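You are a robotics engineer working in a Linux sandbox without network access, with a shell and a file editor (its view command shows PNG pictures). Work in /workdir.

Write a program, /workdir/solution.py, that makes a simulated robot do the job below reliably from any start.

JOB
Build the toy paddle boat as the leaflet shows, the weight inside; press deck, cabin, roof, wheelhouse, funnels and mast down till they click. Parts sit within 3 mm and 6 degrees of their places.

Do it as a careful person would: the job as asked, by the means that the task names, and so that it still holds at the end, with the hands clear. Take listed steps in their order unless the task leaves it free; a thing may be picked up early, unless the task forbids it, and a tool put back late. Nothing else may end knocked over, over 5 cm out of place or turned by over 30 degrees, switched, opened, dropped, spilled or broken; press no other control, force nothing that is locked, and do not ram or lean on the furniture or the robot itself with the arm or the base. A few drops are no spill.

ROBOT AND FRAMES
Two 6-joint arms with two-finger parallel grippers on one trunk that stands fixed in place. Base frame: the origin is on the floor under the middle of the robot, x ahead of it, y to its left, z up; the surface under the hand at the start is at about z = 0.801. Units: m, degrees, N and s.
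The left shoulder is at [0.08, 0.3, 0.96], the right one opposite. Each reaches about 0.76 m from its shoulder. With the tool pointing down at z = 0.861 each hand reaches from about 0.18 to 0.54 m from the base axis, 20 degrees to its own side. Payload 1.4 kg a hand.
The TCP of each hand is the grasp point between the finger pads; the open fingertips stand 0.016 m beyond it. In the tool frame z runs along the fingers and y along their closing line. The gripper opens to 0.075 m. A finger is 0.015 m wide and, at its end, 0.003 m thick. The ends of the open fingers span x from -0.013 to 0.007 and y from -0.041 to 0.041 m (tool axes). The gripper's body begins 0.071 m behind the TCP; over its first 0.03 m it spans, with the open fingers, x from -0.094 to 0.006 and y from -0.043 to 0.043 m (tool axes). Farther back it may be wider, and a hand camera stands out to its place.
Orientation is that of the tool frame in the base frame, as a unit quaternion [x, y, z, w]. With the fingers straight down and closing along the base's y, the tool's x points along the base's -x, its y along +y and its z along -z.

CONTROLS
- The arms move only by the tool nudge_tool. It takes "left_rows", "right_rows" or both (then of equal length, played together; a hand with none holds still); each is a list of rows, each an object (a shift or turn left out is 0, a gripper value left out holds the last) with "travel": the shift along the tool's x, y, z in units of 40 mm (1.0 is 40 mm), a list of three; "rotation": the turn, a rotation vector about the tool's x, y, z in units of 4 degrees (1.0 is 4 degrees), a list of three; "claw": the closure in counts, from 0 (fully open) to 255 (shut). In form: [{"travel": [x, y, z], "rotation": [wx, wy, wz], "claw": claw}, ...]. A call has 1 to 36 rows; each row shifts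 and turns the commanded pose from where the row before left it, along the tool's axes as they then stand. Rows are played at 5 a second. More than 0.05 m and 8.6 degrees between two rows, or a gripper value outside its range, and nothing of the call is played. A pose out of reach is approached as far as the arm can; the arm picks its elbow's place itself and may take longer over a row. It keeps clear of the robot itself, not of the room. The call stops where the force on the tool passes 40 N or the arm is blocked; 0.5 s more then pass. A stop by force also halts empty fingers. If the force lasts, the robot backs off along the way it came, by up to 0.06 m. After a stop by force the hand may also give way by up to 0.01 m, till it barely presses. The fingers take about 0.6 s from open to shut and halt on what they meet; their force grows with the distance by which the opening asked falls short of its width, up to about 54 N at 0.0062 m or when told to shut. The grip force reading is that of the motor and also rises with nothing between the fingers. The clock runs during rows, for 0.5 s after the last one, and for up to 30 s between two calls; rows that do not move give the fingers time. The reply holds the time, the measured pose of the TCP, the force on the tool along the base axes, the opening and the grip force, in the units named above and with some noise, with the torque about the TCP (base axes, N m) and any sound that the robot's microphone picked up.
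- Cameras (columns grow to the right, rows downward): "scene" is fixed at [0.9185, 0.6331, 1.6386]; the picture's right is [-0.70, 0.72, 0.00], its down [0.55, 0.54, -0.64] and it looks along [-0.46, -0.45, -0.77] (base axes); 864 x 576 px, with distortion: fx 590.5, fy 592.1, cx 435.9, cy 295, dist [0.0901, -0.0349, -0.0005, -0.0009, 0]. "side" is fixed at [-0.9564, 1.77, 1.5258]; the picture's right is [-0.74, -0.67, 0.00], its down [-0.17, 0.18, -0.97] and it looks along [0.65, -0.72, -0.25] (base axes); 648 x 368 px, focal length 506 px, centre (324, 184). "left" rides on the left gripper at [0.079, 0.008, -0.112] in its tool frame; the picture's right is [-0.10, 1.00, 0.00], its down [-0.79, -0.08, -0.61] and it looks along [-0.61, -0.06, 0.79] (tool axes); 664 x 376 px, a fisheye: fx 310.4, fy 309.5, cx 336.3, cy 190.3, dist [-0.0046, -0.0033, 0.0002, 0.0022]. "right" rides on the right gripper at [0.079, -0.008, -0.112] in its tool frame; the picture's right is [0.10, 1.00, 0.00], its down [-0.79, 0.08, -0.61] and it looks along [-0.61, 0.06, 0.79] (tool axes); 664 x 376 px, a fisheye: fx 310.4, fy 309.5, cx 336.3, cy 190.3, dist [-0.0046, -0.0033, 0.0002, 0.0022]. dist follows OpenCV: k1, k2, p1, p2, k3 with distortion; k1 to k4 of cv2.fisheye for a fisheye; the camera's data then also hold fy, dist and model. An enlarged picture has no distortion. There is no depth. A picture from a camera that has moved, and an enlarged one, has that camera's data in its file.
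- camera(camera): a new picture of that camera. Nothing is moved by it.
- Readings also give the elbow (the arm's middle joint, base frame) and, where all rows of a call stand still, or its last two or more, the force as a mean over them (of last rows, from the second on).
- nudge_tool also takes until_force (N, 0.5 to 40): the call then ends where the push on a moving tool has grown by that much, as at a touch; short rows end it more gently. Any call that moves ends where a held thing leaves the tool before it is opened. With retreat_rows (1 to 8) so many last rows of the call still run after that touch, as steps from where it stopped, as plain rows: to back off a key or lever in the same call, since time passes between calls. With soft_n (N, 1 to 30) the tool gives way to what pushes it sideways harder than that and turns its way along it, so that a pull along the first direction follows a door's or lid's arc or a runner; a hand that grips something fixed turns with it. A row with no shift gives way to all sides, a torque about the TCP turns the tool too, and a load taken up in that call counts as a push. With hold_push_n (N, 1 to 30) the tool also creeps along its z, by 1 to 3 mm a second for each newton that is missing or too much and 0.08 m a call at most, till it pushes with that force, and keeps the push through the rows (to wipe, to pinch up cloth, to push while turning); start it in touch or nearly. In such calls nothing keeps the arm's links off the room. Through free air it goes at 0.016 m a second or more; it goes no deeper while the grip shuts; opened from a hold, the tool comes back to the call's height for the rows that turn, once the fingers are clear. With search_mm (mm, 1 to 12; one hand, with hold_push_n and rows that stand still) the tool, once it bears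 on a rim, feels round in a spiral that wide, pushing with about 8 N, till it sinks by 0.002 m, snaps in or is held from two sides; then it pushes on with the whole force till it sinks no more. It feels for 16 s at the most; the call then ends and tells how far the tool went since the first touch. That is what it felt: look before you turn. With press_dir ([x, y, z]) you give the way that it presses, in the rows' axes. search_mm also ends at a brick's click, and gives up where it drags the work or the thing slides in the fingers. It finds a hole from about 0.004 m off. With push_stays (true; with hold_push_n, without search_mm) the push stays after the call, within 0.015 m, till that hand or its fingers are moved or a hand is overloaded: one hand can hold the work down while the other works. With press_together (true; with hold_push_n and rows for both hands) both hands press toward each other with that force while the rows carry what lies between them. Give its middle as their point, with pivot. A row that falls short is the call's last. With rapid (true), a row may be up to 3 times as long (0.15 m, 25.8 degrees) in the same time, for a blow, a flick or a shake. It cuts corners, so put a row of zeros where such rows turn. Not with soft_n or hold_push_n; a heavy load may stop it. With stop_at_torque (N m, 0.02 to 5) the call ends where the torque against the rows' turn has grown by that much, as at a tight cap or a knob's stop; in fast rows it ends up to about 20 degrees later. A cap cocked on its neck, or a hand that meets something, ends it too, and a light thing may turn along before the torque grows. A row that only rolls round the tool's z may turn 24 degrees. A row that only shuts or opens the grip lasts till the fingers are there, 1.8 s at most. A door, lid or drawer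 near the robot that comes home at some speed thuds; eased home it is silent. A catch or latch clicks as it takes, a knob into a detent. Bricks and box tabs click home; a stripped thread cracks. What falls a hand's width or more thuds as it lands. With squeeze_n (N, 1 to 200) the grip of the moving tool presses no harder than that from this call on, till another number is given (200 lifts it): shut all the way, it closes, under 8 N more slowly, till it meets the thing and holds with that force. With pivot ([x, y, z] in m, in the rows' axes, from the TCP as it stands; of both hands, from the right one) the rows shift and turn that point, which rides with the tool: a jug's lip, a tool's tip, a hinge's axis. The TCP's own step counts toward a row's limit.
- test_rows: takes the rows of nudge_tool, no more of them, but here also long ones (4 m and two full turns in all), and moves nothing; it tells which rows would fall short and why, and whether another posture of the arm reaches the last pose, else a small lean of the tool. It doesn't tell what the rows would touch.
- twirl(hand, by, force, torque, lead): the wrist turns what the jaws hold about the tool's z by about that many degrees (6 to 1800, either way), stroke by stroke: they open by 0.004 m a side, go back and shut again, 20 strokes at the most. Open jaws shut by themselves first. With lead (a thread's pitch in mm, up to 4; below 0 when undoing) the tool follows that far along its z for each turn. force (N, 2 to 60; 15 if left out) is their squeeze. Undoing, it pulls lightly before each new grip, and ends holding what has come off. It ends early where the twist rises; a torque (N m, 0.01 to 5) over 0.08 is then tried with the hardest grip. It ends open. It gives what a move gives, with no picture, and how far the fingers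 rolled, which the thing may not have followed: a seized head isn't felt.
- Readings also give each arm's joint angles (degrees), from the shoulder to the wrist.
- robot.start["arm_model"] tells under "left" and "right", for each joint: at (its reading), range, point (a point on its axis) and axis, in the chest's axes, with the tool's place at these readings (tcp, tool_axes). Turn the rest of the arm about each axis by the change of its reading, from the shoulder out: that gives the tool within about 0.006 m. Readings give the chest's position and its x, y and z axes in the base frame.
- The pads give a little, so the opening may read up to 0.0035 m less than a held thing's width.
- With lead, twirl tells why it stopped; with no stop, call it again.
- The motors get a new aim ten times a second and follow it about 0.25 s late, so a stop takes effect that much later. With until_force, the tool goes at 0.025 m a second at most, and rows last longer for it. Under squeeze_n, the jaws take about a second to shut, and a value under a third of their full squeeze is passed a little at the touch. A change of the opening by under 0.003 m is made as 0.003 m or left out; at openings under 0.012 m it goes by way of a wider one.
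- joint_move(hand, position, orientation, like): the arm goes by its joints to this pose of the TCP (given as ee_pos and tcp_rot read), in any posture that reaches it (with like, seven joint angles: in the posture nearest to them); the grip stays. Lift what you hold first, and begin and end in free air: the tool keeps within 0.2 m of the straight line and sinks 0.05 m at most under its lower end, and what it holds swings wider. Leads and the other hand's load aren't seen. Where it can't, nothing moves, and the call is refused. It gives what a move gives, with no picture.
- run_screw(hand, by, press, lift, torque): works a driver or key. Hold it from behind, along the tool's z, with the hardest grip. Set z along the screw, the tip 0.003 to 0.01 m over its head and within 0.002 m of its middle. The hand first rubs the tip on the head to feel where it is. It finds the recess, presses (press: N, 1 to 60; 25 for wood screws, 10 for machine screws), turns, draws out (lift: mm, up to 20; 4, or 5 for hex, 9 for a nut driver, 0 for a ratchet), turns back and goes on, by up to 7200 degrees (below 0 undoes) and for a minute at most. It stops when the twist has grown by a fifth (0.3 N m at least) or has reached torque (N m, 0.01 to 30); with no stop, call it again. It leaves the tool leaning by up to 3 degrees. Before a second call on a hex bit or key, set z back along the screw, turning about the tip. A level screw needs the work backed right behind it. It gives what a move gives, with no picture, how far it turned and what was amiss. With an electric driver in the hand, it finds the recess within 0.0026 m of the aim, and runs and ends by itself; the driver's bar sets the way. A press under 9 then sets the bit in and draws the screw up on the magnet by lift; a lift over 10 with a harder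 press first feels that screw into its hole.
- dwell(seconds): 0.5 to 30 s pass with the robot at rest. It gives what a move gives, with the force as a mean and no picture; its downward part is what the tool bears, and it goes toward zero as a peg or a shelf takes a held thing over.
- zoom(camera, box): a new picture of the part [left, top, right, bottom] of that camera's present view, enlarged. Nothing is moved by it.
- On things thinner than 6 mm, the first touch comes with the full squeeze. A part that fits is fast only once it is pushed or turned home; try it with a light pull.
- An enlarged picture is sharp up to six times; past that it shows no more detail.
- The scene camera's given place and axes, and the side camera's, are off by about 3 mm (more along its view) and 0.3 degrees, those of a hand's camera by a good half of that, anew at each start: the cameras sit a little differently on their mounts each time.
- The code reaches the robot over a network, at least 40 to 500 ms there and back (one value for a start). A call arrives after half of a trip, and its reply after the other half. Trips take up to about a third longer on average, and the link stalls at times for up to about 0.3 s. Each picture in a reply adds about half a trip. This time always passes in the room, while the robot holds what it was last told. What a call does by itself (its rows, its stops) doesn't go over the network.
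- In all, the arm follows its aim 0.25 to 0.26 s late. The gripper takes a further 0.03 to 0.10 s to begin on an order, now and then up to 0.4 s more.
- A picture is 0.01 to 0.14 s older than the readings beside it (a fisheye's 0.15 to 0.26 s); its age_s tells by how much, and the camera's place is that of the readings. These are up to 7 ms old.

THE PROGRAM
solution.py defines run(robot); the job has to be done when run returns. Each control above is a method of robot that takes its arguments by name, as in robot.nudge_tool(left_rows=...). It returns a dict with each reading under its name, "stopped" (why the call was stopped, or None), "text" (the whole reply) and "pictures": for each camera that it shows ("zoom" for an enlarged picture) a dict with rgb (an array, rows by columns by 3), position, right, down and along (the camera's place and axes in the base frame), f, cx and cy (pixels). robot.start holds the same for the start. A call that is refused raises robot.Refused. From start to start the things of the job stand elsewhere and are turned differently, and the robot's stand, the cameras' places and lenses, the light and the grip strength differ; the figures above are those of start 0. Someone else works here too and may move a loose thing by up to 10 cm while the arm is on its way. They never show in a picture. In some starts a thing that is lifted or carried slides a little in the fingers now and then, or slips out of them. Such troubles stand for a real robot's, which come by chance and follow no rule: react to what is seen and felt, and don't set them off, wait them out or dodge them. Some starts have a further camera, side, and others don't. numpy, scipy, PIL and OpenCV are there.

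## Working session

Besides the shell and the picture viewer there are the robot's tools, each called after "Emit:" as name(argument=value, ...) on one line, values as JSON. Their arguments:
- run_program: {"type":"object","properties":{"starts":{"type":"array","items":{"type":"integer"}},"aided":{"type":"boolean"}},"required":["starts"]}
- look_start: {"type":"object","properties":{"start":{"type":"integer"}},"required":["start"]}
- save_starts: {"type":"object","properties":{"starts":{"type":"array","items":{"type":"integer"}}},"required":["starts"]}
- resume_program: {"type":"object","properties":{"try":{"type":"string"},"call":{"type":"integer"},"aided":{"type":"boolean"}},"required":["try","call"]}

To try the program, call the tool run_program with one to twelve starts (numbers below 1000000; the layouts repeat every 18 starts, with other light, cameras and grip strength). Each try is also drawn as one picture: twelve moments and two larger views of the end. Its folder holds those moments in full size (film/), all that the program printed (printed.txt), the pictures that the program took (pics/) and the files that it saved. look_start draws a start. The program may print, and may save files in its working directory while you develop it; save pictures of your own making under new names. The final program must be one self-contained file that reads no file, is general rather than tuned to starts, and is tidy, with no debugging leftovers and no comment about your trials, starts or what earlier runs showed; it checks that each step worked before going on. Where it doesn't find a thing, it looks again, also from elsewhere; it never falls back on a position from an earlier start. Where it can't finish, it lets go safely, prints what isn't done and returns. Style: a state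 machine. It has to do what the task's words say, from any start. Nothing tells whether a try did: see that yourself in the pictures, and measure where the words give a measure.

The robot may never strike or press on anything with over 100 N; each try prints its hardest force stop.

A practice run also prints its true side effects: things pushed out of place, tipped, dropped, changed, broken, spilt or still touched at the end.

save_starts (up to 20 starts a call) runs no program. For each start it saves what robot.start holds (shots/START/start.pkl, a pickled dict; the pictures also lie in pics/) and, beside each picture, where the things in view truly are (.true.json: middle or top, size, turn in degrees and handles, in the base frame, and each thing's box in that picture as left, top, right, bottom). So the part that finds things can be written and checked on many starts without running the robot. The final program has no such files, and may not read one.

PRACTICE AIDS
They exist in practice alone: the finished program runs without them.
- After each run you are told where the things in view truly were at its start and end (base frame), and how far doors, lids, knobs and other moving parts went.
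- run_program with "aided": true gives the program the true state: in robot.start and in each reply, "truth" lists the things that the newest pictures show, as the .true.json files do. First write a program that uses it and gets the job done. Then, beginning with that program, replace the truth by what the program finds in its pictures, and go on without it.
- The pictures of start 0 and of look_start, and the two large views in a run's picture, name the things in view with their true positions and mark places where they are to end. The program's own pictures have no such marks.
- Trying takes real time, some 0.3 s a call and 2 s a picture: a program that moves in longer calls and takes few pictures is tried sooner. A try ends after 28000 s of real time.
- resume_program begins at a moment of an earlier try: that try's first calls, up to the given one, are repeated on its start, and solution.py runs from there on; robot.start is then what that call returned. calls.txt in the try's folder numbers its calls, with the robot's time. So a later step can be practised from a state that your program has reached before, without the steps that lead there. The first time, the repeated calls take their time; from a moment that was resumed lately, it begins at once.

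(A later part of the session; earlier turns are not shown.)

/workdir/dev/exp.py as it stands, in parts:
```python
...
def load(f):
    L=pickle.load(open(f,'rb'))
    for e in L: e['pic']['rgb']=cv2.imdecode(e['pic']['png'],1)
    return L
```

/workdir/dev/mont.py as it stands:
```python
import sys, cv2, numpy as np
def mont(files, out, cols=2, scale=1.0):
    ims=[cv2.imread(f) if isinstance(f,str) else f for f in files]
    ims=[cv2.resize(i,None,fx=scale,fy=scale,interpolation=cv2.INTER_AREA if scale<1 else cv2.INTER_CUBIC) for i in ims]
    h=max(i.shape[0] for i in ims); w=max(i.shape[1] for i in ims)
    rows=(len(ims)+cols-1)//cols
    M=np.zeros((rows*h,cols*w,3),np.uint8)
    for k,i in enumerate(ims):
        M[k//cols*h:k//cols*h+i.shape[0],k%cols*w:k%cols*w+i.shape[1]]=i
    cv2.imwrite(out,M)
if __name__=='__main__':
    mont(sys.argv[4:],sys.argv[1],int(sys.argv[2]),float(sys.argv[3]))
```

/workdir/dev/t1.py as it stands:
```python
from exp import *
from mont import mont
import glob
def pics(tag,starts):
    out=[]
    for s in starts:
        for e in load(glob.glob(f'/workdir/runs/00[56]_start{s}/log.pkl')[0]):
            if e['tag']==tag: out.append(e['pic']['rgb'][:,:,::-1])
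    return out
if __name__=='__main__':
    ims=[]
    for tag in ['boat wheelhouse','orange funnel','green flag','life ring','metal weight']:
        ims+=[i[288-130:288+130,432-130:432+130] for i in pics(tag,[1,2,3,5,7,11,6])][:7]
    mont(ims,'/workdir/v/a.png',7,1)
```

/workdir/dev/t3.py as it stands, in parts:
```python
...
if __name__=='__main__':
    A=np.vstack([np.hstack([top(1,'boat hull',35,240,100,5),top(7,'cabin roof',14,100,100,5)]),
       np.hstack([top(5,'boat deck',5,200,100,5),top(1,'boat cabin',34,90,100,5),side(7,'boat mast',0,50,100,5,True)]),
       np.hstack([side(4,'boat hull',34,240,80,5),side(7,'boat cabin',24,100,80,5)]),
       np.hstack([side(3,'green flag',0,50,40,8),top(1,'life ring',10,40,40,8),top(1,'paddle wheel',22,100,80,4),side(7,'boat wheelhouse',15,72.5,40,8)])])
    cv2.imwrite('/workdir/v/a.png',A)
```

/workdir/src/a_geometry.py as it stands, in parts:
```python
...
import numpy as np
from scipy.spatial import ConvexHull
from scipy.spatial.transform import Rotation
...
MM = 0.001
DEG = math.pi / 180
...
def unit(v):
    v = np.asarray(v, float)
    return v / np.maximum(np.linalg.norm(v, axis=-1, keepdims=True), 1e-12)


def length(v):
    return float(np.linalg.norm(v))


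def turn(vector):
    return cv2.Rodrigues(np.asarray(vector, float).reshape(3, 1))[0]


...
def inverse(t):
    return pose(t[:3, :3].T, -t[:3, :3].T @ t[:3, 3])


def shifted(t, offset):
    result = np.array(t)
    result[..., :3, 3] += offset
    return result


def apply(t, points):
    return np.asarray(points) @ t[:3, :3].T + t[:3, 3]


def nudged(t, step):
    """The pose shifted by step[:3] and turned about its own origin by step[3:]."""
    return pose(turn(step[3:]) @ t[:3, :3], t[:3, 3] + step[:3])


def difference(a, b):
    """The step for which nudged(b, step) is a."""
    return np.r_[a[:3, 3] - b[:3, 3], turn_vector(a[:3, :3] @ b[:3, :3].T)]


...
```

View /workdir/v/a.png

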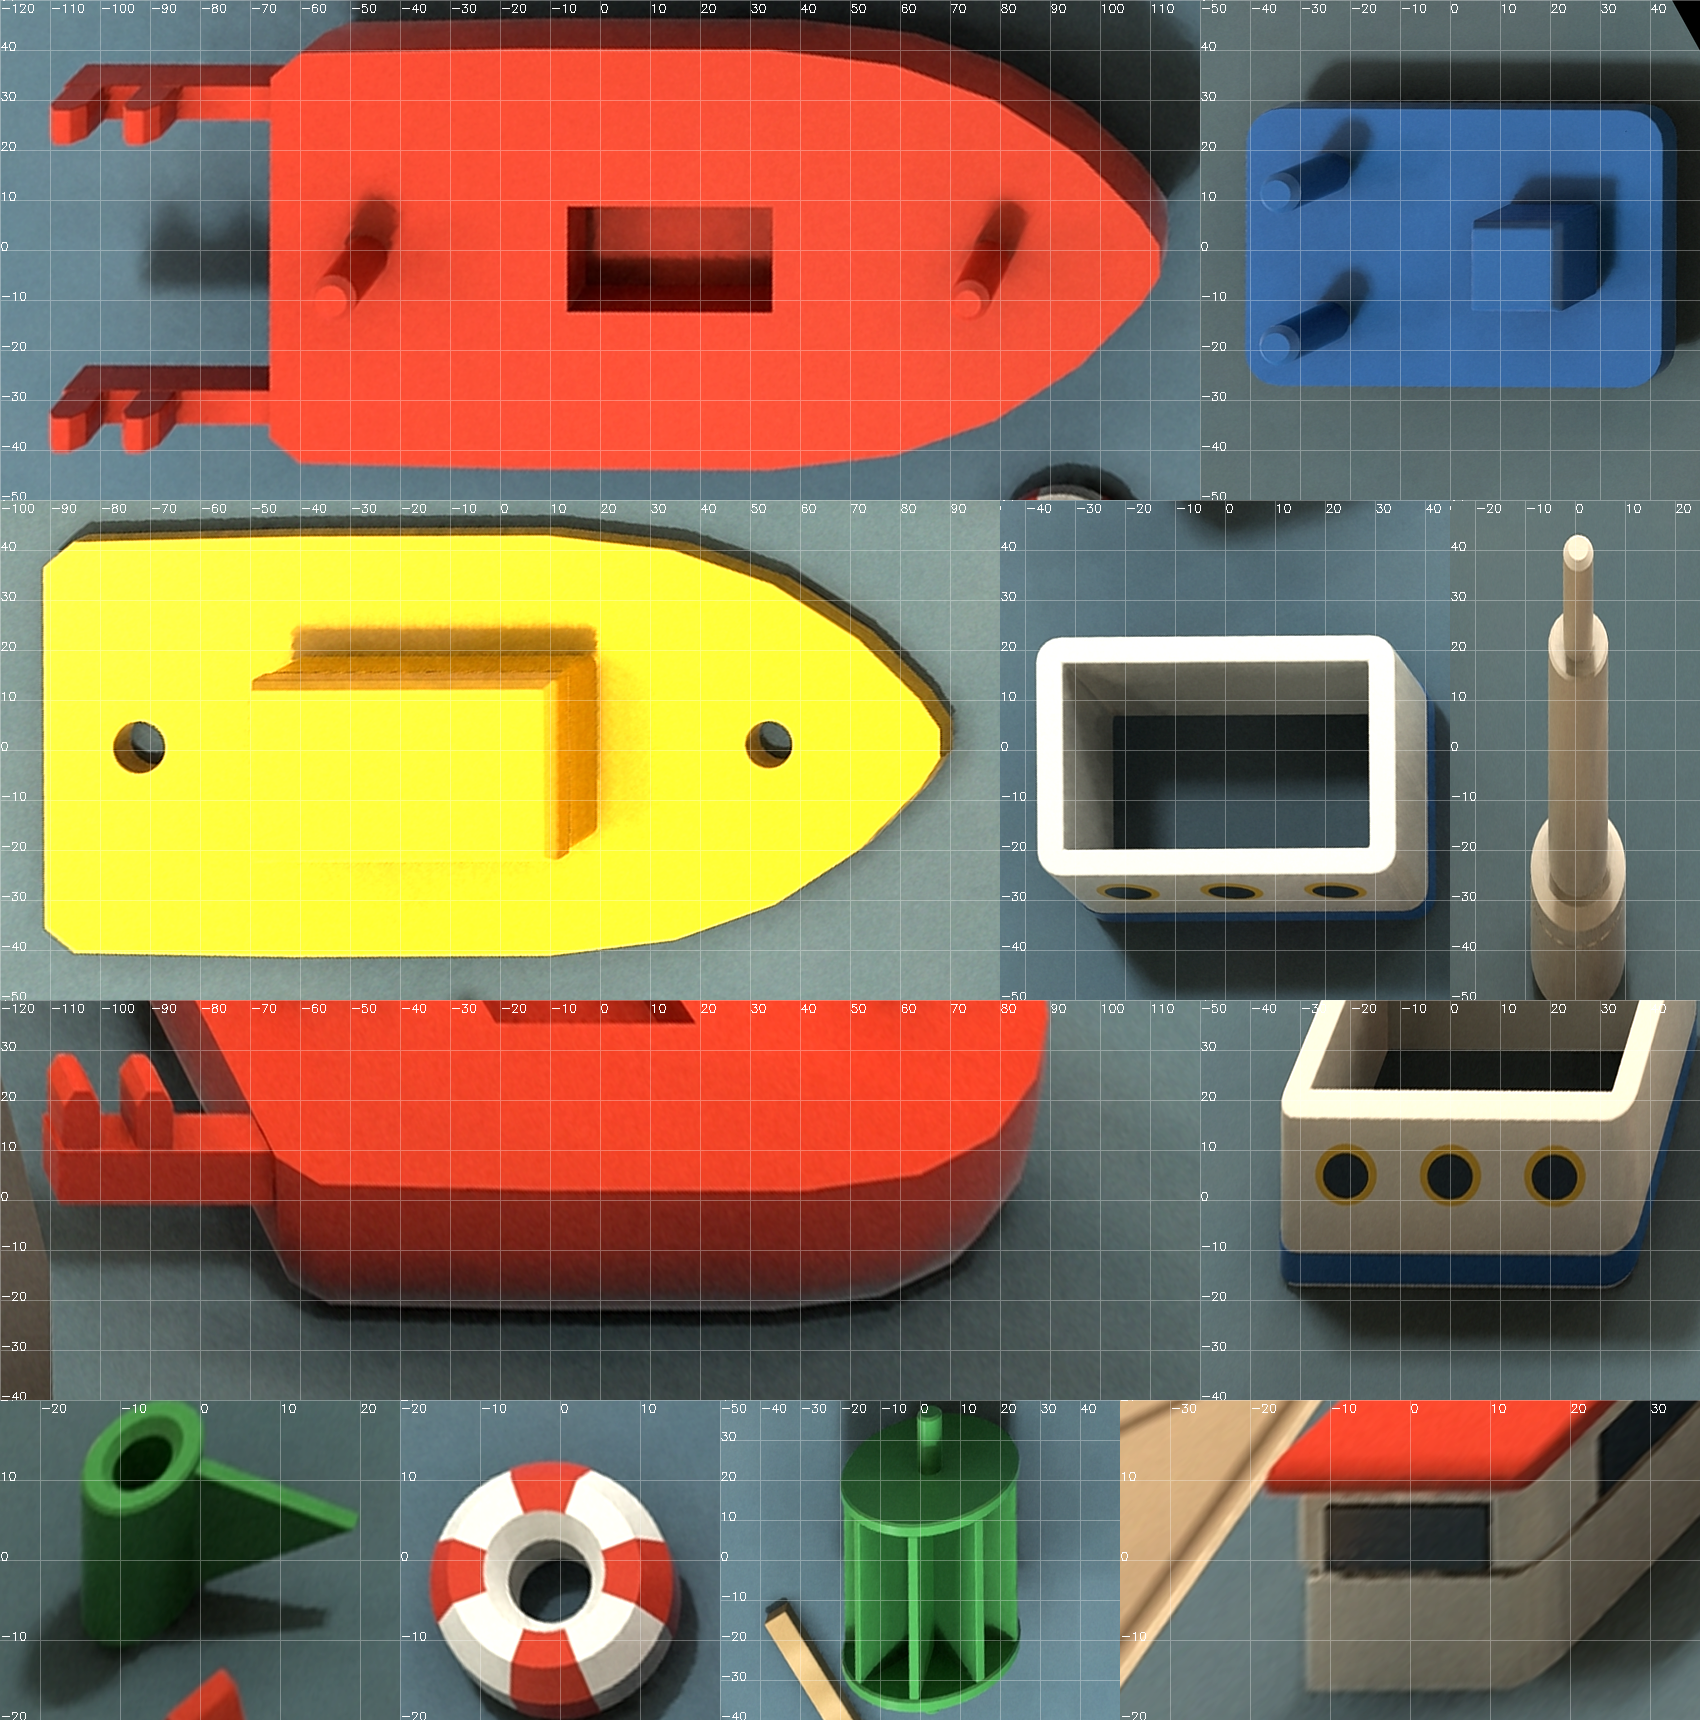

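```bash
cd /workdir && cat > src/c_mesh.py <<'EOF'
from b_kinematics import *  # build: drop


# ----------------------------------------------------------------------------
# Meshes. A solid is a list of (triangle, paint), in millimetres
# ----------------------------------------------------------------------------

RED, ORANGE, YELLOW, GREEN, BLUE, WHITE, NAVY, STEEL, MAT, BLACK, OTHER = range(11)


def circle(radius, at=(0, 0), sides=20):
    angles = (np.arange(sides) + 0.5) * 2 * math.pi / sides
    return np.c_[np.cos(angles), np.sin(angles)] * radius + at


def rectangle(half_x, half_y, corner=0, at=(0, 0)):
    signs = np.array([(1, 1), (-1, 1), (-1, -1), (1, -1)])
    if not corner:
        return signs * (half_x, half_y) + at
    angles = (np.arange(4)[:, None] + np.linspace(0, 1, 5)) * math.pi / 2
    arcs = corner * np.stack([np.cos(angles), np.sin(angles)], -1)
    return (arcs + (signs * (half_x - corner, half_y - corner))[:, None]).reshape(-1, 2) + at


def level(outline, z):
    return np.c_[outline, np.full(len(outline), z)]


def walls(rings, paint):
    """The faces between rings that run anticlockwise; paint is one for all, or one a band."""
    paints = paint if isinstance(paint, list) else [paint] * len(rings)
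    faces = []
    for low, high, band in zip(rings, rings[1:], paints):
        for i in range(len(low)):
            faces += [((low[i - 1], low[i], high[i]), band), ((low[i - 1], high[i], high[i - 1]), band)]
    return faces


def lid(ring, paint, holes=()):
    """A flat convex face that runs anticlockwise seen from outside; a level one may have holes."""
    if not holes:
        return [((ring[0], ring[i], ring[i + 1]), paint) for i in range(1, len(ring) - 1)]
    points = np.vstack([ring, *holes])
    owner = np.concatenate([np.full(len(r), k) for k, r in enumerate([ring, *holes])])
    way = 1 if np.cross(ring[1] - ring[0], ring[2] - ring[1])[2] > 0 else -1
    triangles = [t for t in Delaunay(points[:, :2]).simplices if not 0 < owner[t].min() == owner[t].max()]
    return [(points[t[::way]], paint) for t in triangles]


def loft(rings, paint):
    bottom, top = (paint[0], paint[-1]) if isinstance(paint, list) else (paint, paint)
    return walls(rings, paint) + lid(rings[0][::-1], bottom) + lid(rings[-1], top)


def prism(outline, low, high, paint):
    return loft([level(outline, low), level(outline, high)], paint)


def rounds(profile, at=(0, 0), sides=20):
    return [level(circle(radius, at, sides), z) for radius, z in profile]


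def moved(solid, about=(0, 0, 0), by=(0, 0, 0)):
    """The solid turned by a rotation vector in degrees, then shifted."""
    t = pose(turn(np.radians(about)), by)
    return [(apply(t, triangle), paint) for triangle, paint in solid]


def sideways(outline, low, high, paint):
    """A prism with its outline in the x-z plane, from y = low to y = high."""
    return moved(prism(np.array(outline, float), -high, -low, paint), (90, 0, 0))


class Shape:
    """A painted mesh with points along its edges and over its faces."""

    def __init__(self, *solids, spacing=1.5):
        vertices, triangles, paints, self.pieces = [], [], [], []
        for solid in solids:
            numbers, first = {}, len(vertices)
            for triangle, paint in solid:
                keys = [tuple(corner) for corner in np.round(triangle, 4).tolist()]
                for key, corner in zip(keys, triangle):
                    if key not in numbers:
                        numbers[key] = len(vertices)
                        vertices.append(corner)
                triangles.append([numbers[key] for key in keys])
                paints.append(paint)
            self.pieces.append(np.array(vertices[first:]) * MM)
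        self.vertices = np.array(vertices, float) * MM
        self.triangles, self.paints = np.array(triangles), np.array(paints)
        a, b, c = self.vertices[self.triangles.T]
        crossed = np.cross(b - a, c - a)
        self.normals, self.areas = unit(crossed), np.linalg.norm(crossed, axis=1) / 2
        self.centre = (self.vertices.min(0) + self.vertices.max(0)) / 2
        self.radius = np.linalg.norm(self.vertices - self.centre, axis=1).max()
        self.corners = self.vertices[ConvexHull(self.vertices).vertices]
        self._sample_edges(spacing * MM)

    def _sample_edges(self, spacing):
        beside = {}
        for face, (i, j, k) in enumerate(self.triangles.tolist()):
            for edge in ((i, j), (j, k), (k, i)):
                beside.setdefault((min(edge), max(edge)), []).append(face)
        ends = np.array(list(beside))
        faces = np.array([(f[0], f[-1]) for f in beside.values()])
        flatness = (self.normals[faces[:, 0]] * self.normals[faces[:, 1]]).sum(1)
        sharp = (flatness < 0.85) | (faces[:, 0] == faces[:, 1]) | (np.ptp(self.paints[faces], axis=1) > 0)
        runs = self.vertices[ends[:, 1]] - self.vertices[ends[:, 0]]
        lengths = np.linalg.norm(runs, axis=1)
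        counts = np.ceil(lengths / spacing).astype(int) * (sharp | (flatness < 0.9999))
        edge = np.repeat(np.arange(len(ends)), counts)
        along = np.concatenate([(np.arange(n) + 0.5) / n for n in counts if n])
        self.edge_points = self.vertices[ends[edge, 0]] + runs[edge] * along[:, None]
        self.edge_runs = runs[edge] / counts[edge, None]
        self.edge_faces, self.edge_sharp = faces[edge], sharp[edge]
        self.edge_ends, self.edge_along = ends[edge], along  # build: drop

    def scatter(self, count):
        """Points spread evenly over the faces, and the face of each."""
        k = np.arange(count) + 0.5
        face = np.searchsorted(np.cumsum(self.areas), k / count * self.areas.sum())
        u, v = np.sqrt(k * 0.7548777 % 1), k * 0.5698403 % 1
        shares = np.c_[1 - u, u * (1 - v), u * v]
        return (self.vertices[self.triangles[face]] * shares[..., None]).sum(1), face

    def cast(self, origin, rays):
        """For each ray from the origin: how many of its lengths away it meets the mesh, and on which face."""
        depth, face = np.full(len(rays), np.inf), np.zeros(len(rays), int)
        towards = self.centre - origin
        near = np.arange(len(rays))
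        if length(towards) > self.radius:
            near = np.flatnonzero(unit(rays) @ towards > math.sqrt(towards @ towards - self.radius**2))
        if not len(near):
            return depth, face
        corners = self.vertices[self.triangles] - origin
        volume = (corners[:, 0] * self.normals).sum(1) * 2 * self.areas
        front = np.flatnonzero(volume < -1e-14)
        corners = corners[front]
        dual = np.cross(corners[:, [1, 2, 0]], corners[:, [2, 0, 1]]) / volume[front, None, None]
        aimed = np.ascontiguousarray(rays[near].T, np.float32)
        sides = dual.astype(np.float32)
        hit, ray = np.nonzero((sides[:, 0] @ aimed >= 0) & (sides[:, 1] @ aimed >= 0) & (sides[:, 2] @ aimed >= 0))
        ray = near[ray]
        reach = 1 / np.maximum((dual.sum(1)[hit] * rays[ray]).sum(1), 1e-9)
        far_first = np.argsort(-reach)
        depth[ray[far_first]], face[ray[far_first]] = reach[far_first], front[hit[far_first]]
        return depth, face
EOF
sed -i 's/from scipy.spatial import ConvexHull/from scipy.spatial import ConvexHull, Delaunay/' src/a_geometry.py
cat > src/d_shapes.py <<'EOF'
from c_mesh import *  # build: drop


# ----------------------------------------------------------------------------
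# The kit. A part stands on z = 0 with x towards the bow, as it does on the boat
# ----------------------------------------------------------------------------

HALF_OUTLINE = np.array([(98.0, 3.0), (95.0, 8.0), (84.0, 20.0), (66.0, 32.0), (46.0, 39.0),
                         (21.0, 42), (-30.0, 42), (-74.0, 41.0), (-80.0, 36.0)])
BOAT_OUTLINE = np.vstack([HALF_OUTLINE, HALF_OUTLINE[::-1] * (1, -1)])
HULL_TOP, POCKET_FLOOR, FORK_FLOOR, DECK_TOP, CABIN_TOP = 36.0, 20.0, 35.0, 5.0, 34
ROOF_UNDER, ROOF_TOP, MAST_SHOULDER = 8.0, 14.0, 62.0
STERN_PEG, BOW_PEG, FORK_X = -61.0, 64.0, -111.0
FUNNEL_X, FUNNEL_Y, WHEELHOUSE_X = -24.0, 15.0, 20.0
BOARD_HALF, BOARD_THICKNESS = np.array([118, 430]), 8


def peg(at, radius, low, high, chamfer, paint):
    return loft(rounds([(radius, low), (radius, high - chamfer), (radius - chamfer, high)], at, 16), paint)


def hull_shape():
    pocket = rectangle(20.5, 10.5)
    sections = [(0, 86.0, 70.0, 0.0), (6, 92.0, 82.0, 0.0), (14, 96.0, 92.0, 0.0), (24, 99.0, 98.0, 0.0)]
    rings = [level(BOAT_OUTLINE * (long, wide) / 100 + (aft, 0), z) for z, long, wide, aft in sections]
    rings.append(level(BOAT_OUTLINE, HULL_TOP))
    body = (walls(rings, RED) + walls([level(pocket, HULL_TOP), level(pocket, POCKET_FLOOR)], RED)
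            + lid(rings[0][::-1], RED) + lid(level(pocket, POCKET_FLOOR), RED)
            + lid(rings[-1], RED, [level(pocket, HULL_TOP)]))
    solids = [body, peg((STERN_PEG, 0), 4.5, HULL_TOP, 55.0, 1.0, RED), peg((BOW_PEG, 0), 4.0, HULL_TOP, 55, 1.0, RED)]
    prong = np.array([(3.7, FORK_FLOOR), (3.7, 43.0), (1.0, 47.0)])
    prong = np.vstack([prong, prong[::-1] * (-1, 1)])
    for y in np.array([-1, 1]) * 30.5:
        solids.append(prism(rectangle(22.0, 3.3, at=(-100, y)), 25.0, FORK_FLOOR, RED))
        for x in FORK_X + np.array([-1, 1]) * 7.3:
            solids.append(sideways(prong + (x, 0), *(y + np.array([-1, 1]) * 3.0), RED))
    return Shape(*solids, spacing=2)


def weight_shape():
    inner, outer, chamfer = rectangle(19.0, 9.0), rectangle(20, 10), 1.0
    return Shape(loft([level(inner, 0), level(outer, chamfer), level(outer, 22 - chamfer), level(inner, 22)], STEEL))


def deck_shape():
    holes = [circle(5.1, (STERN_PEG, 0), 16), circle(4.6, (BOW_PEG, 0), 16)]
    plate = walls([level(BOAT_OUTLINE, 0), level(BOAT_OUTLINE, DECK_TOP)], YELLOW)
    for hole in holes:
        plate += walls([level(hole, DECK_TOP), level(hole, 0)], YELLOW)
    plate += lid(level(BOAT_OUTLINE, DECK_TOP), YELLOW, [level(hole, DECK_TOP) for hole in holes])
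    plate += lid(level(BOAT_OUTLINE, 0)[::-1], YELLOW, [level(hole, 0) for hole in holes])
    boss = rectangle(30.0, 18.0)
    return Shape(plate, loft([level(boss, DECK_TOP), level(boss, 17.5), level(rectangle(28.5, 16.5), 19)], YELLOW),
                 spacing=2)


def ring_shape():
    upper = [(14.2, 7.0), (11.5, 10), (7.5, 10), (5.2, 7.5)]
    profile = [(radius, 10 - z) for radius, z in upper[::-1]] + upper
    faces = walls(rounds(profile + profile[:1], sides=20), WHITE)
    stripe = [(i // 2 % 20 + 1) % 5 < 2 for i in range(len(faces))]
    return Shape([(triangle, RED if red else WHITE) for (triangle, _), red in zip(faces, stripe)])


def wheel_shape():
    inside, outside = 22.0, 25.0
    half = [loft(rounds([(22.0, z) for z in (inside, outside)], sides=32), GREEN),
            peg((0, 0), 3.0, outside, 37, 0.6, GREEN)]
    solids = [moved(solid, (90 * way, 0, 0), (0, 0, 22)) for way in (-1, 1) for solid in half]
    return Shape(*solids, sideways(circle(19, (0, 22), 16), -inside, inside, GREEN))


def cabin_shape():
    outer, inner = rectangle(36, 24, 5.0), rectangle(30.6, 18.6)
    rings = [level(inner, 0), level(outer, 0), level(outer, 7.0), level(outer, CABIN_TOP),
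             level(inner, CABIN_TOP), level(inner, 0)]
    solids = [walls(rings, [WHITE, BLUE, WHITE, WHITE, WHITE])]
    for x, about in itertools.product(np.array([-1, 0, 1]) * 21.0, (0, 180)):
        for radius, out, paint in ((6.0, 2410, YELLOW), (4.6, 2420, NAVY)):
            porthole = lid(level(circle(radius, (x, 22.0), 12), out / 100), paint)
            solids.append(moved(moved(porthole, (90, 0, 0)), (0, 0, about)))
    return Shape(*solids, spacing=2)


def roof_shape():
    boss, cap = [rectangle(half, half, at=(WHEELHOUSE_X, 0)) for half in (9.0, 7.7)]
    return Shape(prism(rectangle(41, 28, 7.0), ROOF_UNDER, ROOF_TOP, BLUE),
                 prism(rectangle(30, 18), 0, ROOF_UNDER, BLUE),
                 loft([level(boss, ROOF_TOP), level(boss, 24.7), level(cap, 26.0)], BLUE),
                 *[peg((FUNNEL_X, y), 4.0, ROOF_TOP, 28, 1.0, BLUE) for y in (-FUNNEL_Y, FUNNEL_Y)])


def wheelhouse_shape():
    sill, eaves = 14.0, 26.0

    def square(half, corner, z):
        return level(rectangle(half, half, corner), z)

    solids = [loft([square(15.0, 3.0, z) for z in (0, sill)], WHITE),
              loft([square(14.5, 2.0, z) for z in (sill, eaves)], WHITE),
              loft([square(15.7, 1, eaves), square(16.5, 2, 27.0), square(16.5, 2, 29.0), square(15.7, 1, 30)], RED)]
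    window = moved(lid(level(rectangle(10.0, 4.2, at=(0, 19.0)), 15), NAVY), (90, 0, 0))
    return Shape(*solids, *[moved(window, (0, 0, about)) for about in (0, 90, 180, 270)])


def funnel_shape():
    radius, band, cap = 9.0, 36.0, 10.0
    profile = [(4.5, 15), (4.5, 2), (6.0, 0), (radius, 0), (radius, band), (9.6, band), (cap, 42.0), (9.0, 44)]
    return Shape(loft(rounds(profile), [ORANGE] * 4 + [NAVY] * 3))


def mast_shape():
    foot, shaft, pin = 9.5, 6.0, 3.0
    profile = [(foot, 0), (foot, 17.0), (7.5, 19.0), (shaft, 19.0), (shaft, 61.0), (5.2, MAST_SHOULDER),
               (pin, MAST_SHOULDER), (pin, 80.0), (2.2, 81)]
    return Shape(loft(rounds(profile, sides=16), WHITE))


def flag_shape():
    outer, mouth, bore = 6.5, 4.8, 3.5
    profile = [(mouth, 0), (outer, 0), (outer, 17), (mouth, 17), (bore, 15.7), (bore, 1), (mouth, 0)]
    pennant = sideways([(6, 2.0), (26.0, 9.0), (6, 16.0)], *(np.array([-1, 1]) * 1.0), GREEN)
    return Shape(walls(rounds(profile, sides=16), GREEN), pennant, spacing=1)


def board_shape():
    outline = rectangle(*BOARD_HALF, 12.0)
    rings = [level(outline, -BOARD_THICKNESS), level(outline, 0)]
    return Shape(walls(rings, OTHER) + lid(rings[1], MAT), spacing=5)
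EOF
cat > src/e_view.py <<'EOF'
from d_shapes import *  # build: drop


# ----------------------------------------------------------------------------
# Frames, bodies and camera views
# ----------------------------------------------------------------------------

def spread(shift, tilt):
    """Standard deviations of a pose, from millimetres and degrees (one number, or one an axis)."""
    return np.r_[np.ones(3) * shift * MM, np.ones(3) * tilt * DEG]


class Frame:
    """A pose in a parent frame (or the base frame), how sure it is, and the shape that rides on it."""

    def __init__(self, local, parent=None, sigma=None, shape=None):
        self.local, self.parent, self.sigma, self.shape = local, parent, sigma, shape

    @property
    def pose(self):
        return self.local if self.parent is None else self.parent.pose @ self.local

    @property
    def centre(self):
        return apply(self.pose, self.shape.centre)

    def lineage(self):
        return [self] + (self.parent.lineage() if self.parent else [])

    def attach(self, parent):
        self.local = self.pose if parent is None else inverse(parent.pose) @ self.pose
        self.parent = parent


def camera_pose(picture):
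    axes = np.array([picture["right"], picture["down"], picture["along"]], float).T
    return pose(Rotation.from_matrix(axes).as_matrix(), picture["position"])


class View:
    """An undistorted picture, the frame of its camera and the pieces of the robot as they then stood."""

    def __init__(self, picture, frame, palette, blockers=()):
        self.rgb = np.ascontiguousarray(picture["rgb"])
        self.size = np.array(self.rgb.shape[1::-1])
        self.focal, self.middle = picture["f"], np.array([picture["cx"], picture["cy"]]) - 0.5
        self.frame, self.palette, self.blockers = frame, palette, list(blockers)

    def project(self, points):
        """Pixels and depths of points in the base frame."""
        local = apply(inverse(self.frame.pose), points)
        depth = np.maximum(local[..., 2], 1e-3)
        return local[..., :2] * (self.focal / depth)[..., None] + self.middle, depth

    def rays(self, pixels):
        """Directions in the base frame, each of depth one."""
        flat = (np.asarray(pixels) - self.middle) / self.focal
        return np.concatenate([flat, np.ones_like(flat[..., :1])], -1) @ self.frame.pose[:3, :3].T

    def holds(self, pixels, margin=0):
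        return ((pixels >= margin) & (pixels <= self.size - 1 - margin)).all(-1)

    def cast(self, pixels, bodies):
        """Depth and paint of what should show at each pixel."""
        rays, origin = self.rays(pixels), self.frame.pose[:3, 3]
        depth, paint = np.full(len(rays), np.inf), np.full(len(rays), OTHER)
        for body in list(bodies) + self.blockers:
            back = inverse(body.pose)
            reach, face = body.shape.cast(apply(back, origin), rays @ back[:3, :3].T)
            nearer = reach < depth
            depth[nearer], paint[nearer] = reach[nearer], body.shape.paints[face[nearer]]
        return depth, paint
EOF
cat > src/g_fit.py <<'EOF'
from f_colour import *  # build: drop


# ----------------------------------------------------------------------------
# Fitting the edges of the models to pictures
# ----------------------------------------------------------------------------

class Outline:
    """The edges of one body that should show in one view, and where the picture has them."""

    def __init__(self, view, body, bodies, most):
        self.view, self.body = view, body
        shape, where = body.shape, body.pose
        eye = apply(inverse(where), view.frame.pose[:3, 3])
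        facing = np.einsum("ijk,ik->ij", shape.normals[shape.edge_faces], eye - shape.edge_points) > 0
        index = np.flatnonzero((facing[:, 0] != facing[:, 1]) | (facing[:, 0] & shape.edge_sharp))
        self.index = index
        pixels, depth, across, run = self.place()
        keep = np.flatnonzero(view.holds(pixels, 4) & (depth > 0.03))
        covered = np.cumsum(run[keep])
        if len(keep):
            keep = keep[np.diff(covered // max(4, covered[-1] / most), prepend=0) > 0]
        pixels, depth, across = pixels[keep], depth[keep], across[keep]
        reach, paint = view.cast(np.vstack([pixels, pixels - 0.4 * across, pixels + 0.4 * across]), bodies)
        shown = reach[:len(keep)] > depth - 0.5 * MM
        self.index = index[keep][shown]
        self.paints = paint.reshape(3, -1)[1:, shown]
        self.border = self.paints[0] != self.paints[1]

    def place(self):
        """Pixel, depth, unit normal and length in pixels of each piece of edge."""
        where, shape = self.body.pose, self.body.shape
        self.points = apply(where, shape.edge_points[self.index])
        pixels, depth = self.view.project(self.points)
        run = self.view.project(self.points + shape.edge_runs[self.index] @ where[:3, :3].T)[0] - pixels
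        return pixels, depth, unit(run)[:, ::-1] * (1, -1), np.linalg.norm(run, axis=1)

    def match(self, reach):
        """Look across each piece of edge, up to reach metres, for the step in colour that suits it best."""
        view = self.view
        pixels, depth, across, _ = self.place()
        self.scale = view.focal / depth
        span = max(reach * np.median(self.scale), 2.0)
        stride = max(1.0, span / 20)
        count = int(span / stride) + 4
        steps = np.arange(-count, count + 1) * stride
        line = pixels[:, None] + steps[:, None] * across[:, None]
        strip = np.concatenate([line + k * across[:, None, ::-1] * (1, -1) for k in (-2, -0.7, 0.7, 2)])
        colours = cv2.remap(view.rgb, strip.astype(np.float32), None, cv2.INTER_LINEAR, borderMode=cv2.BORDER_REPLICATE)
        colours = colours.reshape(4, len(pixels), -1, 3).mean(0, dtype=np.float32)
        slope = np.linalg.norm(colours[:, 2:] - colours[:, :-2], axis=2)
        before, here, after = slope[:, :-2], slope[:, 1:-1], slope[:, 2:]
        floor = 4 + 0.04 * colours[:, 2:-2].max(2)
        fits = view.palette.fits(colours[:, :-4], self.paints[0][:, None])
        fits = fits * view.palette.fits(colours[:, 4:], self.paints[1][:, None])
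        merit = here**2 / (here**2 + floor**2) * fits * ((here >= before) & (here > after))
        nearness = 1 / (1 + (steps[2:-2] / span) ** 2)
        best = (np.arange(len(pixels)), np.argmax(merit * nearness**2 * here**0.3, 1))
        before, here, after = before[best], here[best], after[best]
        offset = steps[2:-2][best[1]] + stride * np.clip((after - before) / np.maximum(4 * here - 2 * (before + after), 1e-6), -1, 1)
        self.found, self.across, self.merit, self.span = pixels + offset[:, None] * across, across, merit[best], span
        faint = 0.4 if reach < 2.5 * MM else 0.05
        self.trust = self.merit * np.where(self.border | (self.paints[0] == STEEL), 1, faint)

    def misses(self):
        return ((self.place()[0] - self.found) * self.across).sum(1)

    def equations(self, free, tolerance):
        """Misses in pixels, their weights and their derivatives by the steps of the free frames."""
        miss = self.misses()
        camera = self.view.frame.pose
        local = apply(inverse(camera), self.points)
        tilt = -(self.across * local[:, :2]).sum(1) / local[:, 2]
        pull = (np.c_[self.across, tilt] * self.scale[:, None]) @ camera[:3, :3].T
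        derivative = np.zeros((len(miss), 6 * len(free)))
        carriers, holders = self.body.lineage(), self.view.frame.lineage()
        for k, frame in enumerate(free):
            sign = (frame in carriers) - (frame in holders)
            if sign:
                axes = np.eye(3) if frame.parent is None else frame.parent.pose[:3, :3]
                lever = np.cross(self.points - frame.pose[:3, 3], pull)
                derivative[:, 6 * k:6 * k + 6] = sign * np.c_[pull @ axes, lever @ axes]
        noise = 0.3**2 + (0.08 * MM * self.scale) ** 2
        weight = self.trust / (1 + (miss / (tolerance * self.span)) ** 2) ** 2 / noise / (1 + len(miss) / 40)
        return miss, weight, derivative

    def agreement(self):
        """For each piece of edge, from 0 to 1, how well the picture shows it where it should be."""
        slack = np.maximum(0.9, 0.3 * MM * self.scale)
        return self.merit * np.exp(-0.5 * (self.misses() / slack) ** 2)


def outlines(views, targets, bodies, reach, most=300):
    found = [Outline(view, body, bodies, most) for view in views for body in targets]
    found = [outline for outline in found if len(outline.index) >= 4]
    for outline in found:
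        outline.match(reach)
    return found


def fit(views, targets, free, bodies, reaches):
    """Move the free frames, held back by their sigma, till the targets' edges lie on the pictures' edges.

    Each of the reaches (mm) is one round of matching. Returns the outlines and the covariance of the frames.
    """
    priors = [frame.local for frame in free]
    stiffness = np.diag(np.concatenate([frame.sigma for frame in free]) ** -2.0)
    for reach in reaches:
        edges = outlines(views, targets, bodies, reach * MM, 300 if reach < 1.5 else 150)
        for tolerance in (1.0, 0.5, 0.3):
            system = stiffness.copy()
            slope = stiffness @ np.concatenate([difference(f.local, prior) for f, prior in zip(free, priors)])
            for outline in edges:
                miss, weight, derivative = outline.equations(free, tolerance)
                system += derivative.T @ (derivative * weight[:, None])
                slope += derivative.T @ (miss * weight)
            for frame, step in zip(free, np.linalg.solve(system, -slope).reshape(-1, 6)):
                frame.local = nudged(frame.local, step)
    return edges, np.linalg.inv(system)
EOF
cat > src/f_colour.py <<'EOF'
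from e_view import *  # build: drop
class Palette:
    def __init__(self):
        g=(np.stack(np.meshgrid(*[np.arange(64)]*3,indexing='ij'),-1)*4+2).astype(np.uint8).reshape(-1,1,3)
        h,s,v=cv2.cvtColor(g,cv2.COLOR_RGB2HSV).reshape(-1,3).T.astype(float); h*=2; s/=255
        T=np.ones((11,len(h)),np.float32)
        T[RED]=((h<16)|(h>340))&(s>.55); T[ORANGE]=(h>16)&(h<38)&(s>.65); T[YELLOW]=(h>36)&(h<65)&(s>.6)
        T[GREEN]=(h>75)&(h<150)&(s>.4); T[BLUE]=(h>195)&(h<240)&(s>.5)
        col=T[:5].max(0)
        T[WHITE]=(1-col)*(v>50)*((h<90)|(s<.1)); T[MAT]=(1-col)*((h>60)|(v<50)); T[NAVY]=(v<90)*(1-T[:4].max(0)); T[STEEL]=T[OTHER]=1-col; T[BLACK]=(1-col)*(v<110)
        self.table=.1+.9*T
    def fits(self,c,paint):
        c=c.astype(np.int32)>>2
        return self.table[paint,(c[...,0]<<12)|(c[...,1]<<6)|c[...,2]]
EOF
cat > dev/draw.py <<'EOF'
import sys; sys.path.insert(0,'/workdir/src')
from g_fit import *
def draw(view,edges,scale=2,crop=True,size=None):
    im=cv2.resize(view.rgb[:,:,::-1],None,fx=scale,fy=scale,interpolation=cv2.INTER_CUBIC).copy()
    P=[]
    for o in edges:
        if o.view is not view: continue
        px=o.place()[0]; P.append(px)
        for p,a in zip(px,o.agreement()):
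            cv2.circle(im,tuple((((p+.5)*scale-.5)*16).astype(int)),18,(0,255,0) if a>.5 else (255,255,0) if a>.2 else (255,0,255),-1,cv2.LINE_AA,4)
    if crop and P:
        P=np.vstack(P)*scale; lo=np.maximum(P.min(0)-20,0).astype(int); hi=(P.max(0)+20).astype(int)
        im=im[lo[1]:hi[1],lo[0]:hi[0]]
    if size:
        k=min(size[0]/im.shape[1],size[1]/im.shape[0]); im=cv2.resize(im,None,fx=k,fy=k,interpolation=cv2.INTER_AREA if k<1 else cv2.INTER_CUBIC)
    return im
EOF
cat > dev/t4.py <<'EOF'
# fit each part in its own scene zoom, starting from the truth; store poses
import os; os.environ['OPENBLAS_NUM_THREADS']='1'
from t1 import *
from draw import *
import d_shapes
KEY={'boat hull':'hull','metal weight':'weight','paddle wheel':'wheel','green flag':'flag','life ring':'ring','boat deck':'deck','boat cabin':'cabin','cabin roof':'roof','boat wheelhouse':'wheelhouse','orange funnel':'funnel','boat mast':'mast','boat work board':'board'}
S={k:getattr(d_shapes,k+'_shape')() for k in KEY.values()}
STARTS=[0,1,2,3,4,5,6,7,8,9,10,11,12,16,17]
def q(edges,b):
    a=[o.agreement()[o.border] for o in edges if o.body is b]
    return np.concatenate(a).mean() if a and sum(map(len,a)) else 0
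if __name__=='__main__':
  pal=Palette(); OUT={}
  for s in STARTS:
    t0=time.time()
    L=load(glob.glob(f'/workdir/runs/00[56]_start{s}/log.pkl')[0])
    cam=Frame(camera_pose(L[0]['pic']),sigma=spread(4,.3))
    B=[]
    for t in L[0]['truth']:
        if t['name'] not in KEY: continue
        k=KEY[t['name']]; R=turn(Z*(t['yaw']+(90 if k=='board' else 0)+(9 if k=='ring' else 0))*DEG)
        b=Frame(pose(R,np.array(t['centre'])-(R@S[k].centre if k!='board' else 0)),shape=S[k],sigma=spread(2,1)); b.k=k; b.t=t; B.append(b)
    V=[View(e['pic'],cam,pal) for e in L if e['cam']=='scene'][1:]
    flat=[b for b in B if b.t['tilt']==0]
    fit(V[:4],flat,[cam],flat,(8,4,2,1))
    line=''
    for b,v in zip([b for b in B if b.k!='board']+[b for b in B if b.k=='board'],[[v] for v in V[4:]]+[V[:4]]):
        b.q=0; b.vi=[V.index(x)+1 for x in v]
        if b.k=='funnel' and b.t['tilt']==88:
            best=[]
            for yaw in range(0,360,30):
                R=turn(Z*yaw*DEG)@turn(Y*88*DEG); b.local=pose(R,np.array(b.t['centre'])-R@b.shape.centre); b.sigma=spread([10,10,.3],[1,1,30])
                e,_=fit(v,[b],[b],flat+[b],(6,4,2,1,.5)); best.append((q(e,b),b.local))
            b.q,b.local=max(best,key=lambda x:x[0])
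        elif b.t['tilt']==0 or b.k=='wheel':
            b.sigma=spread([2,2,.3],[.05,.05,2])
            e,_=fit(v,[b],[b],set(flat+[b]),(2,1,.5)); b.q=q(e,b)
        line+=' %s %.2f'%(b.k[:6],b.q)
    print(s,line,'%.1fs'%(time.time()-t0))
    OUT[s]=dict(cam=cam.local,parts=[dict(k=b.k,pose=b.local,q=b.q,vi=b.vi,t=b.t) for b in B])
  pickle.dump(OUT,open('/workdir/data/fits.pkl','wb'))
EOF
cd dev; python3 t4.py
```

```text
Traceback (most recent call last):
  File "/workdir/dev/t4.py", line 7, in <module>
    S={k:getattr(d_shapes,k+'_shape')() for k in KEY.values()}
         ~~~~~~~~~~~~~~~~~~~~~~~~~~~~^^
  File "/workdir/src/d_shapes.py", line 77, in cabin_shape
    solids = [walls(rings, [WHITE, BLUE, WHITE, WHITE, WHITE])]
              ~~~~~^^^^^^^^^^^^^^^^^^^^^^^^^^^^^^^^^^^^^^^^^^^
  File "/workdir/src/c_mesh.py", line 35, in walls
    faces += [((low[i - 1], low[i], high[i]), band), ((low[i - 1], high[i], high[i - 1]), band)]
                                    ~~~~^^^
IndexError: index 4 is out of bounds for axis 0 with size 4
```

```bash
cd /workdir && python3 - <<'EOF'
import re
p='src/d_shapes.py'; s=open(p).read()
s=s.replace("rectangle(36, 24, 5.0), rectangle(30.6, 18.6)","rectangle(36, 24, 5.0), np.repeat(rectangle(30.6, 18.6), 5, axis=0)"); open(p,'w').write(s)
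p='src/c_mesh.py'; s=open(p).read()
s=s.replace("""                for key, corner in zip(keys, triangle):""","""                if len(set(keys)) < 3:
                    continue
                for key, corner in zip(keys, triangle):"""); open(p,'w').write(s)
EOF
cat > dev/tune.py <<'EOF'
"""Refine the decimal literals of a shape function against observations [(views, body, bodies)]."""
from draw import *
import re
def literals(src): return [m for m in re.finditer(r'(?<![\w.])\d+\.\d+',src)]
def subst(src,vals):
    for m,v in reversed(list(zip(literals(src),vals))): src=src[:m.start()]+v+src[m.end():]
    return src
def make(src,fn):
    g={}; exec(src,g); return g[fn]()
def tune(path,fn,obs,reaches=(1.5,1,.6,.4),prior=.7,skip=lambda line:False,write=True):
    src=open(path).read(); M=literals(src); x0=np.array([float(m.group()) for m in M]); x=x0.copy()
    build=lambda x: make(subst(src,['(%r)'%float(v) for v in x]),fn)
    lines=[src[src.rfind('\n',0,m.start())+1:src.find('\n',m.start())] for m in M]
    a=src.index('def '+fn); b=src.find('\ndef ',a); b=len(src) if b<0 else b
    act=[i for i,m in enumerate(M) if (a<m.start()<b or m.start()<src.index('\ndef ')) and not skip(lines[i])]
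    for reach in reaches:
        S=build(x); D=[];keep=[]
        for i in act:
            y=x.copy(); y[i]+=.01; V=build(y).vertices
            if V.shape==S.vertices.shape and np.abs(V-S.vertices).max()>0: D.append((V-S.vertices)/.01); keep.append(i)
        act=keep; D=np.array(D); n=len(act)
        H=np.eye(n)/prior**2; g=(x-x0)[act]/prior**2; Q=[]
        for views,body,bodies in obs:
            body.shape=S
            E,_=fit(views,[body],[body],bodies,(reach,))
            A=np.zeros((n+6,n+6)); A[n:,n:]=np.diag(body.sigma**-2.); c=np.zeros(n+6)
            for o in E:
                m,w,J=o.equations([body],.5)
                e=S.edge_ends[o.index]; u=S.edge_along[o.index][:,None]
                d=(D[:,e[:,0]]*(1-u)+D[:,e[:,1]]*u)@body.local[:3,:3].T
                J=np.c_[np.einsum('pij,ij->ip',d,J[:,:3]),J]; A+=J.T@(J*w[:,None]); c+=J.T@(m*w); Q.append(o.agreement())
            K=A[:n,n:]@np.linalg.inv(A[n:,n:]); H+=A[:n,:n]-K@A[n:,:n]; g+=c[:n]-K@c[n:]
        x[act]-=np.linalg.solve(H,g)
    sd=np.sqrt(np.diag(np.linalg.inv(H)))
    print(fn,len(obs),'agree %.2f'%np.concatenate(Q).mean(),' '.join('%g>%.2f%s'%(x0[i],x[i],'?' if s>.15 else '') for i,s in zip(act,sd)))
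    if write: open(path,'w').write(subst(src,['%.1f'%x[i] if i in act else m.group() for i,m in enumerate(M)]).replace('--0.','0.').replace('--1.','1.'))
    S=build(x)
    for _,body,_ in obs: body.shape=S
EOF
cat > dev/t5.py <<'EOF'
from t4 import *
from tune import tune
F=pickle.load(open('/workdir/data/fits.pkl','rb')); pal=Palette()
OBS={k:[] for k in S}
for s in F:
    L=load(glob.glob(f'/workdir/runs/00[56]_start{s}/log.pkl')[0]); cam=Frame(F[s]['cam'])
    B=[Frame(p['pose'],shape=S[p['k']],sigma=spread([2,2,.05],[.05,.05,2] if p['k']!='funnel' else .5)) for p in F[s]['parts']]
    good=[b for b,p in zip(B,F[s]['parts']) if p['q']>.2]
    for b,p in zip(B,F[s]['parts']):
        if p['q']>(.25 if p['k']!='weight' else .2): OBS[p['k']].append(([View(L[i]['pic'],cam,pal) for i in p['vi']],b,good))
ims=[]
for k in sys.argv[1:] or ['deck']+[k for k in S if k!='deck']:
    tune('/workdir/src/d_shapes.py',k+'_shape',OBS[k],reaches=(2,1.5,1,1,.6,.6,.4),skip=lambda l:k=='hull' and ('HALF_OUT' in l or l.startswith('         '+' '*10)))
    for v,b,B in OBS[k][1:8:5]:
        ims.append(draw(v[0],outlines(v,[b],B,.5*MM,600),size=(440,340)))
mont(ims[:20],'/workdir/v/a.png',4)
EOF
cd dev; python3 t4.py && time python3 t5.py
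```

```text
0  hull 0.56 weight 0.69 wheel 0.14 flag 0.58 ring 0.29 deck 0.00 cabin 0.61 roof 0.62 wheelh 0.84 funnel 0.63 funnel 0.74 mast 0.86 1.0s
1  hull 0.54 weight 0.42 wheel 0.13 flag 0.00 ring 0.31 deck 0.00 cabin 0.71 roof 0.00 wheelh 0.83 funnel 0.70 funnel 0.64 mast 0.91 1.0s
2  hull 0.21 weight 0.50 wheel 0.00 flag 0.56 ring 0.22 deck 0.03 cabin 0.64 roof 0.45 wheelh 0.75 funnel 0.76 funnel 0.87 mast 0.88 board 0.36 1.2s
3  hull 0.54 weight 0.62 wheel 0.10 flag 0.56 ring 0.26 deck 0.69 cabin 0.62 roof 0.59 wheelh 0.64 funnel 0.70 funnel 0.70 mast 0.74 1.6s
4  hull 0.43 weight 0.76 wheel 0.01 flag 0.58 ring 0.37 deck 0.01 cabin 0.59 roof 0.44 wheelh 0.85 funnel 0.78 funnel 0.81 mast 0.75 1.2s
5  hull 0.54 weight 0.74 wheel 0.11 flag 0.66 ring 0.24 deck 0.81 cabin 0.58 roof 0.39 wheelh 0.83 funnel 0.69 funnel 0.80 mast 0.63 board 0.88 2.2s
6  hull 0.48 weight 0.71 wheel 0.11 flag 0.65 ring 0.33 deck 0.65 cabin 0.60 roof 0.26 wheelh 0.87 funnel 0.71 funnel 0.12 mast 0.45 2.2s
7  hull 0.65 weight 0.75 wheel 0.43 flag 0.63 ring 0.35 deck 0.58 cabin 0.63 roof 0.47 wheelh 0.81 funnel 0.78 funnel 0.84 mast 0.92 1.2s
8  hull 0.59 weight 0.69 wheel 0.16 flag 0.45 ring 0.31 deck 0.62 cabin 0.65 roof 0.50 wheelh 0.80 funnel 0.73 funnel 0.73 mast 0.84 1.1s
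9  hull 0.02 weight 0.07 wheel 0.03 flag 0.14 ring 0.02 deck 0.26 cabin 0.37 roof 0.43 wheelh 0.54 funnel 0.61 funnel 0.57 mast 0.63 board 0.16 1.6s
10  hull 0.28 weight 0.77 wheel 0.20 flag 0.00 ring 0.33 deck 0.56 cabin 0.58 roof 0.75 wheelh 0.82 funnel 0.10 funnel 0.69 mast 0.47 board 0.67 1.5s
11  hull 0.45 weight 0.72 wheel 0.11 flag 0.61 ring 0.24 deck 0.84 cabin 0.63 roof 0.40 wheelh 0.82 funnel 0.00 funnel 0.65 mast 0.85 board 0.79 1.1s
12  hull 0.03 weight 0.08 wheel 0.12 flag 0.22 ring 0.01 deck 0.01 cabin 0.29 roof 0.02 wheelh 0.29 funnel 0.00 funnel 0.25 mast 0.15 1.0s
16  hull 0.32 weight 0.12 wheel 0.23 flag 0.60 ring 0.19 deck 0.37 cabin 0.64 roof 0.48 wheelh 0.80 funnel 0.86 funnel 0.77 mast 0.96 1.0s
17  hull 0.25 weight 0.00 wheel 0.35 flag 0.56 ring 0.21 deck 0.60 cabin 0.56 roof 0.90 wheelh 0.83 funnel 0.73 funnel 0.61 mast 0.71 board 0.82 1.4s
deck_shape 10 agree 0.61 98>98.10 3>2.83? 95>94.73? 8>8.07? 84>83.10? 20>20.14? 66>65.57? 32>31.75? 46>45.62? 39>38.84 21>20.62? 30>29.97? 74>74.11? 41>40.99 80>80.08 36>35.95? 5>4.46 61>61.13 64>64.06 5.1>5.25 4.6>4.74 30>29.78 18>17.87 17.5>16.71? 28.5>28.91 16.5>16.82
hull_shape 11 agree 0.64 36>36.79 20>20.71? 35>35.53? 61.1>61.10 64.1>63.93 111>110.12 20.5>20.54 10.5>10.55 86>86.00? 70>70.08? 0>0.01? 92>92.26? 82>83.65? 0>0.66? 96>96.38? 92>93.35? 0>0.53? 99>98.97? 98>98.30? 0>-0.09? 4.5>4.46 55>55.63? 1>1.34 4>3.89 1>1.15? 3.7>3.48 3.7>3.62 43>44.25? 1>1.63 47>47.49? 30.5>30.50 22>21.96 3.3>3.39 25>24.95? 7.3>7.25 3>3.35
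weight_shape 11 agree 0.77 19>18.97 9>8.95 1>1.52
wheel_shape 2 agree 0.40 22>21.77 25>24.22? 22>21.83 3>3.12? 0.6>0.45?
flag_shape 11 agree 0.76 6.5>6.92 4.8>4.68 3.5>3.44 15.7>15.87 2>1.33 26>26.76 9>8.66 16>16.00 1>0.97
ring_shape 8 agree 0.60 14.2>15.23 7>7.01 11.5>12.14 7.5>7.78 5.2>5.23 7.5>7.50
cabin_shape 15 agree 0.70 5>4.95 30.6>30.73 18.6>18.72 7>7.05 21>21.01 6>6.31 4.6>4.63 22>22.93
roof_shape 13 agree 0.53 8>9.14 14>13.98 24>24.24 15>14.98 20>20.56 9>8.83 7.7>7.93 7>6.42 24.7>25.30? 26>26.91 4>3.98 1>0.04
wheelhouse_shape 15 agree 0.65 14>14.43 26>26.57? 15>14.84 3>2.31? 14.5>14.86 2>1.62? 15.7>15.65? 16.5>16.31 27>27.23 16.5>16.36 29>29.48 15.7>16.01 10>10.06 4.2>4.57 19>19.22
funnel_shape 26 agree 0.64 9>9.05 36>35.97 10>9.86 4.5>4.50? 4.5>4.46? 6>5.66 9.6>9.25 42>42.83 9>9.02
mast_shape 14 agree 0.74 62>61.78 9.5>9.63 6>6.08 3>3.07 17>16.71 7.5>7.60 19>18.74 19>18.75 61>61.18 5.2>5.62 80>79.62 2.2>2.01
board_shape 5 agree 0.63 12>11.37?
real	0m27.616s
user	0m22.714s
sys	0m0.313s
```

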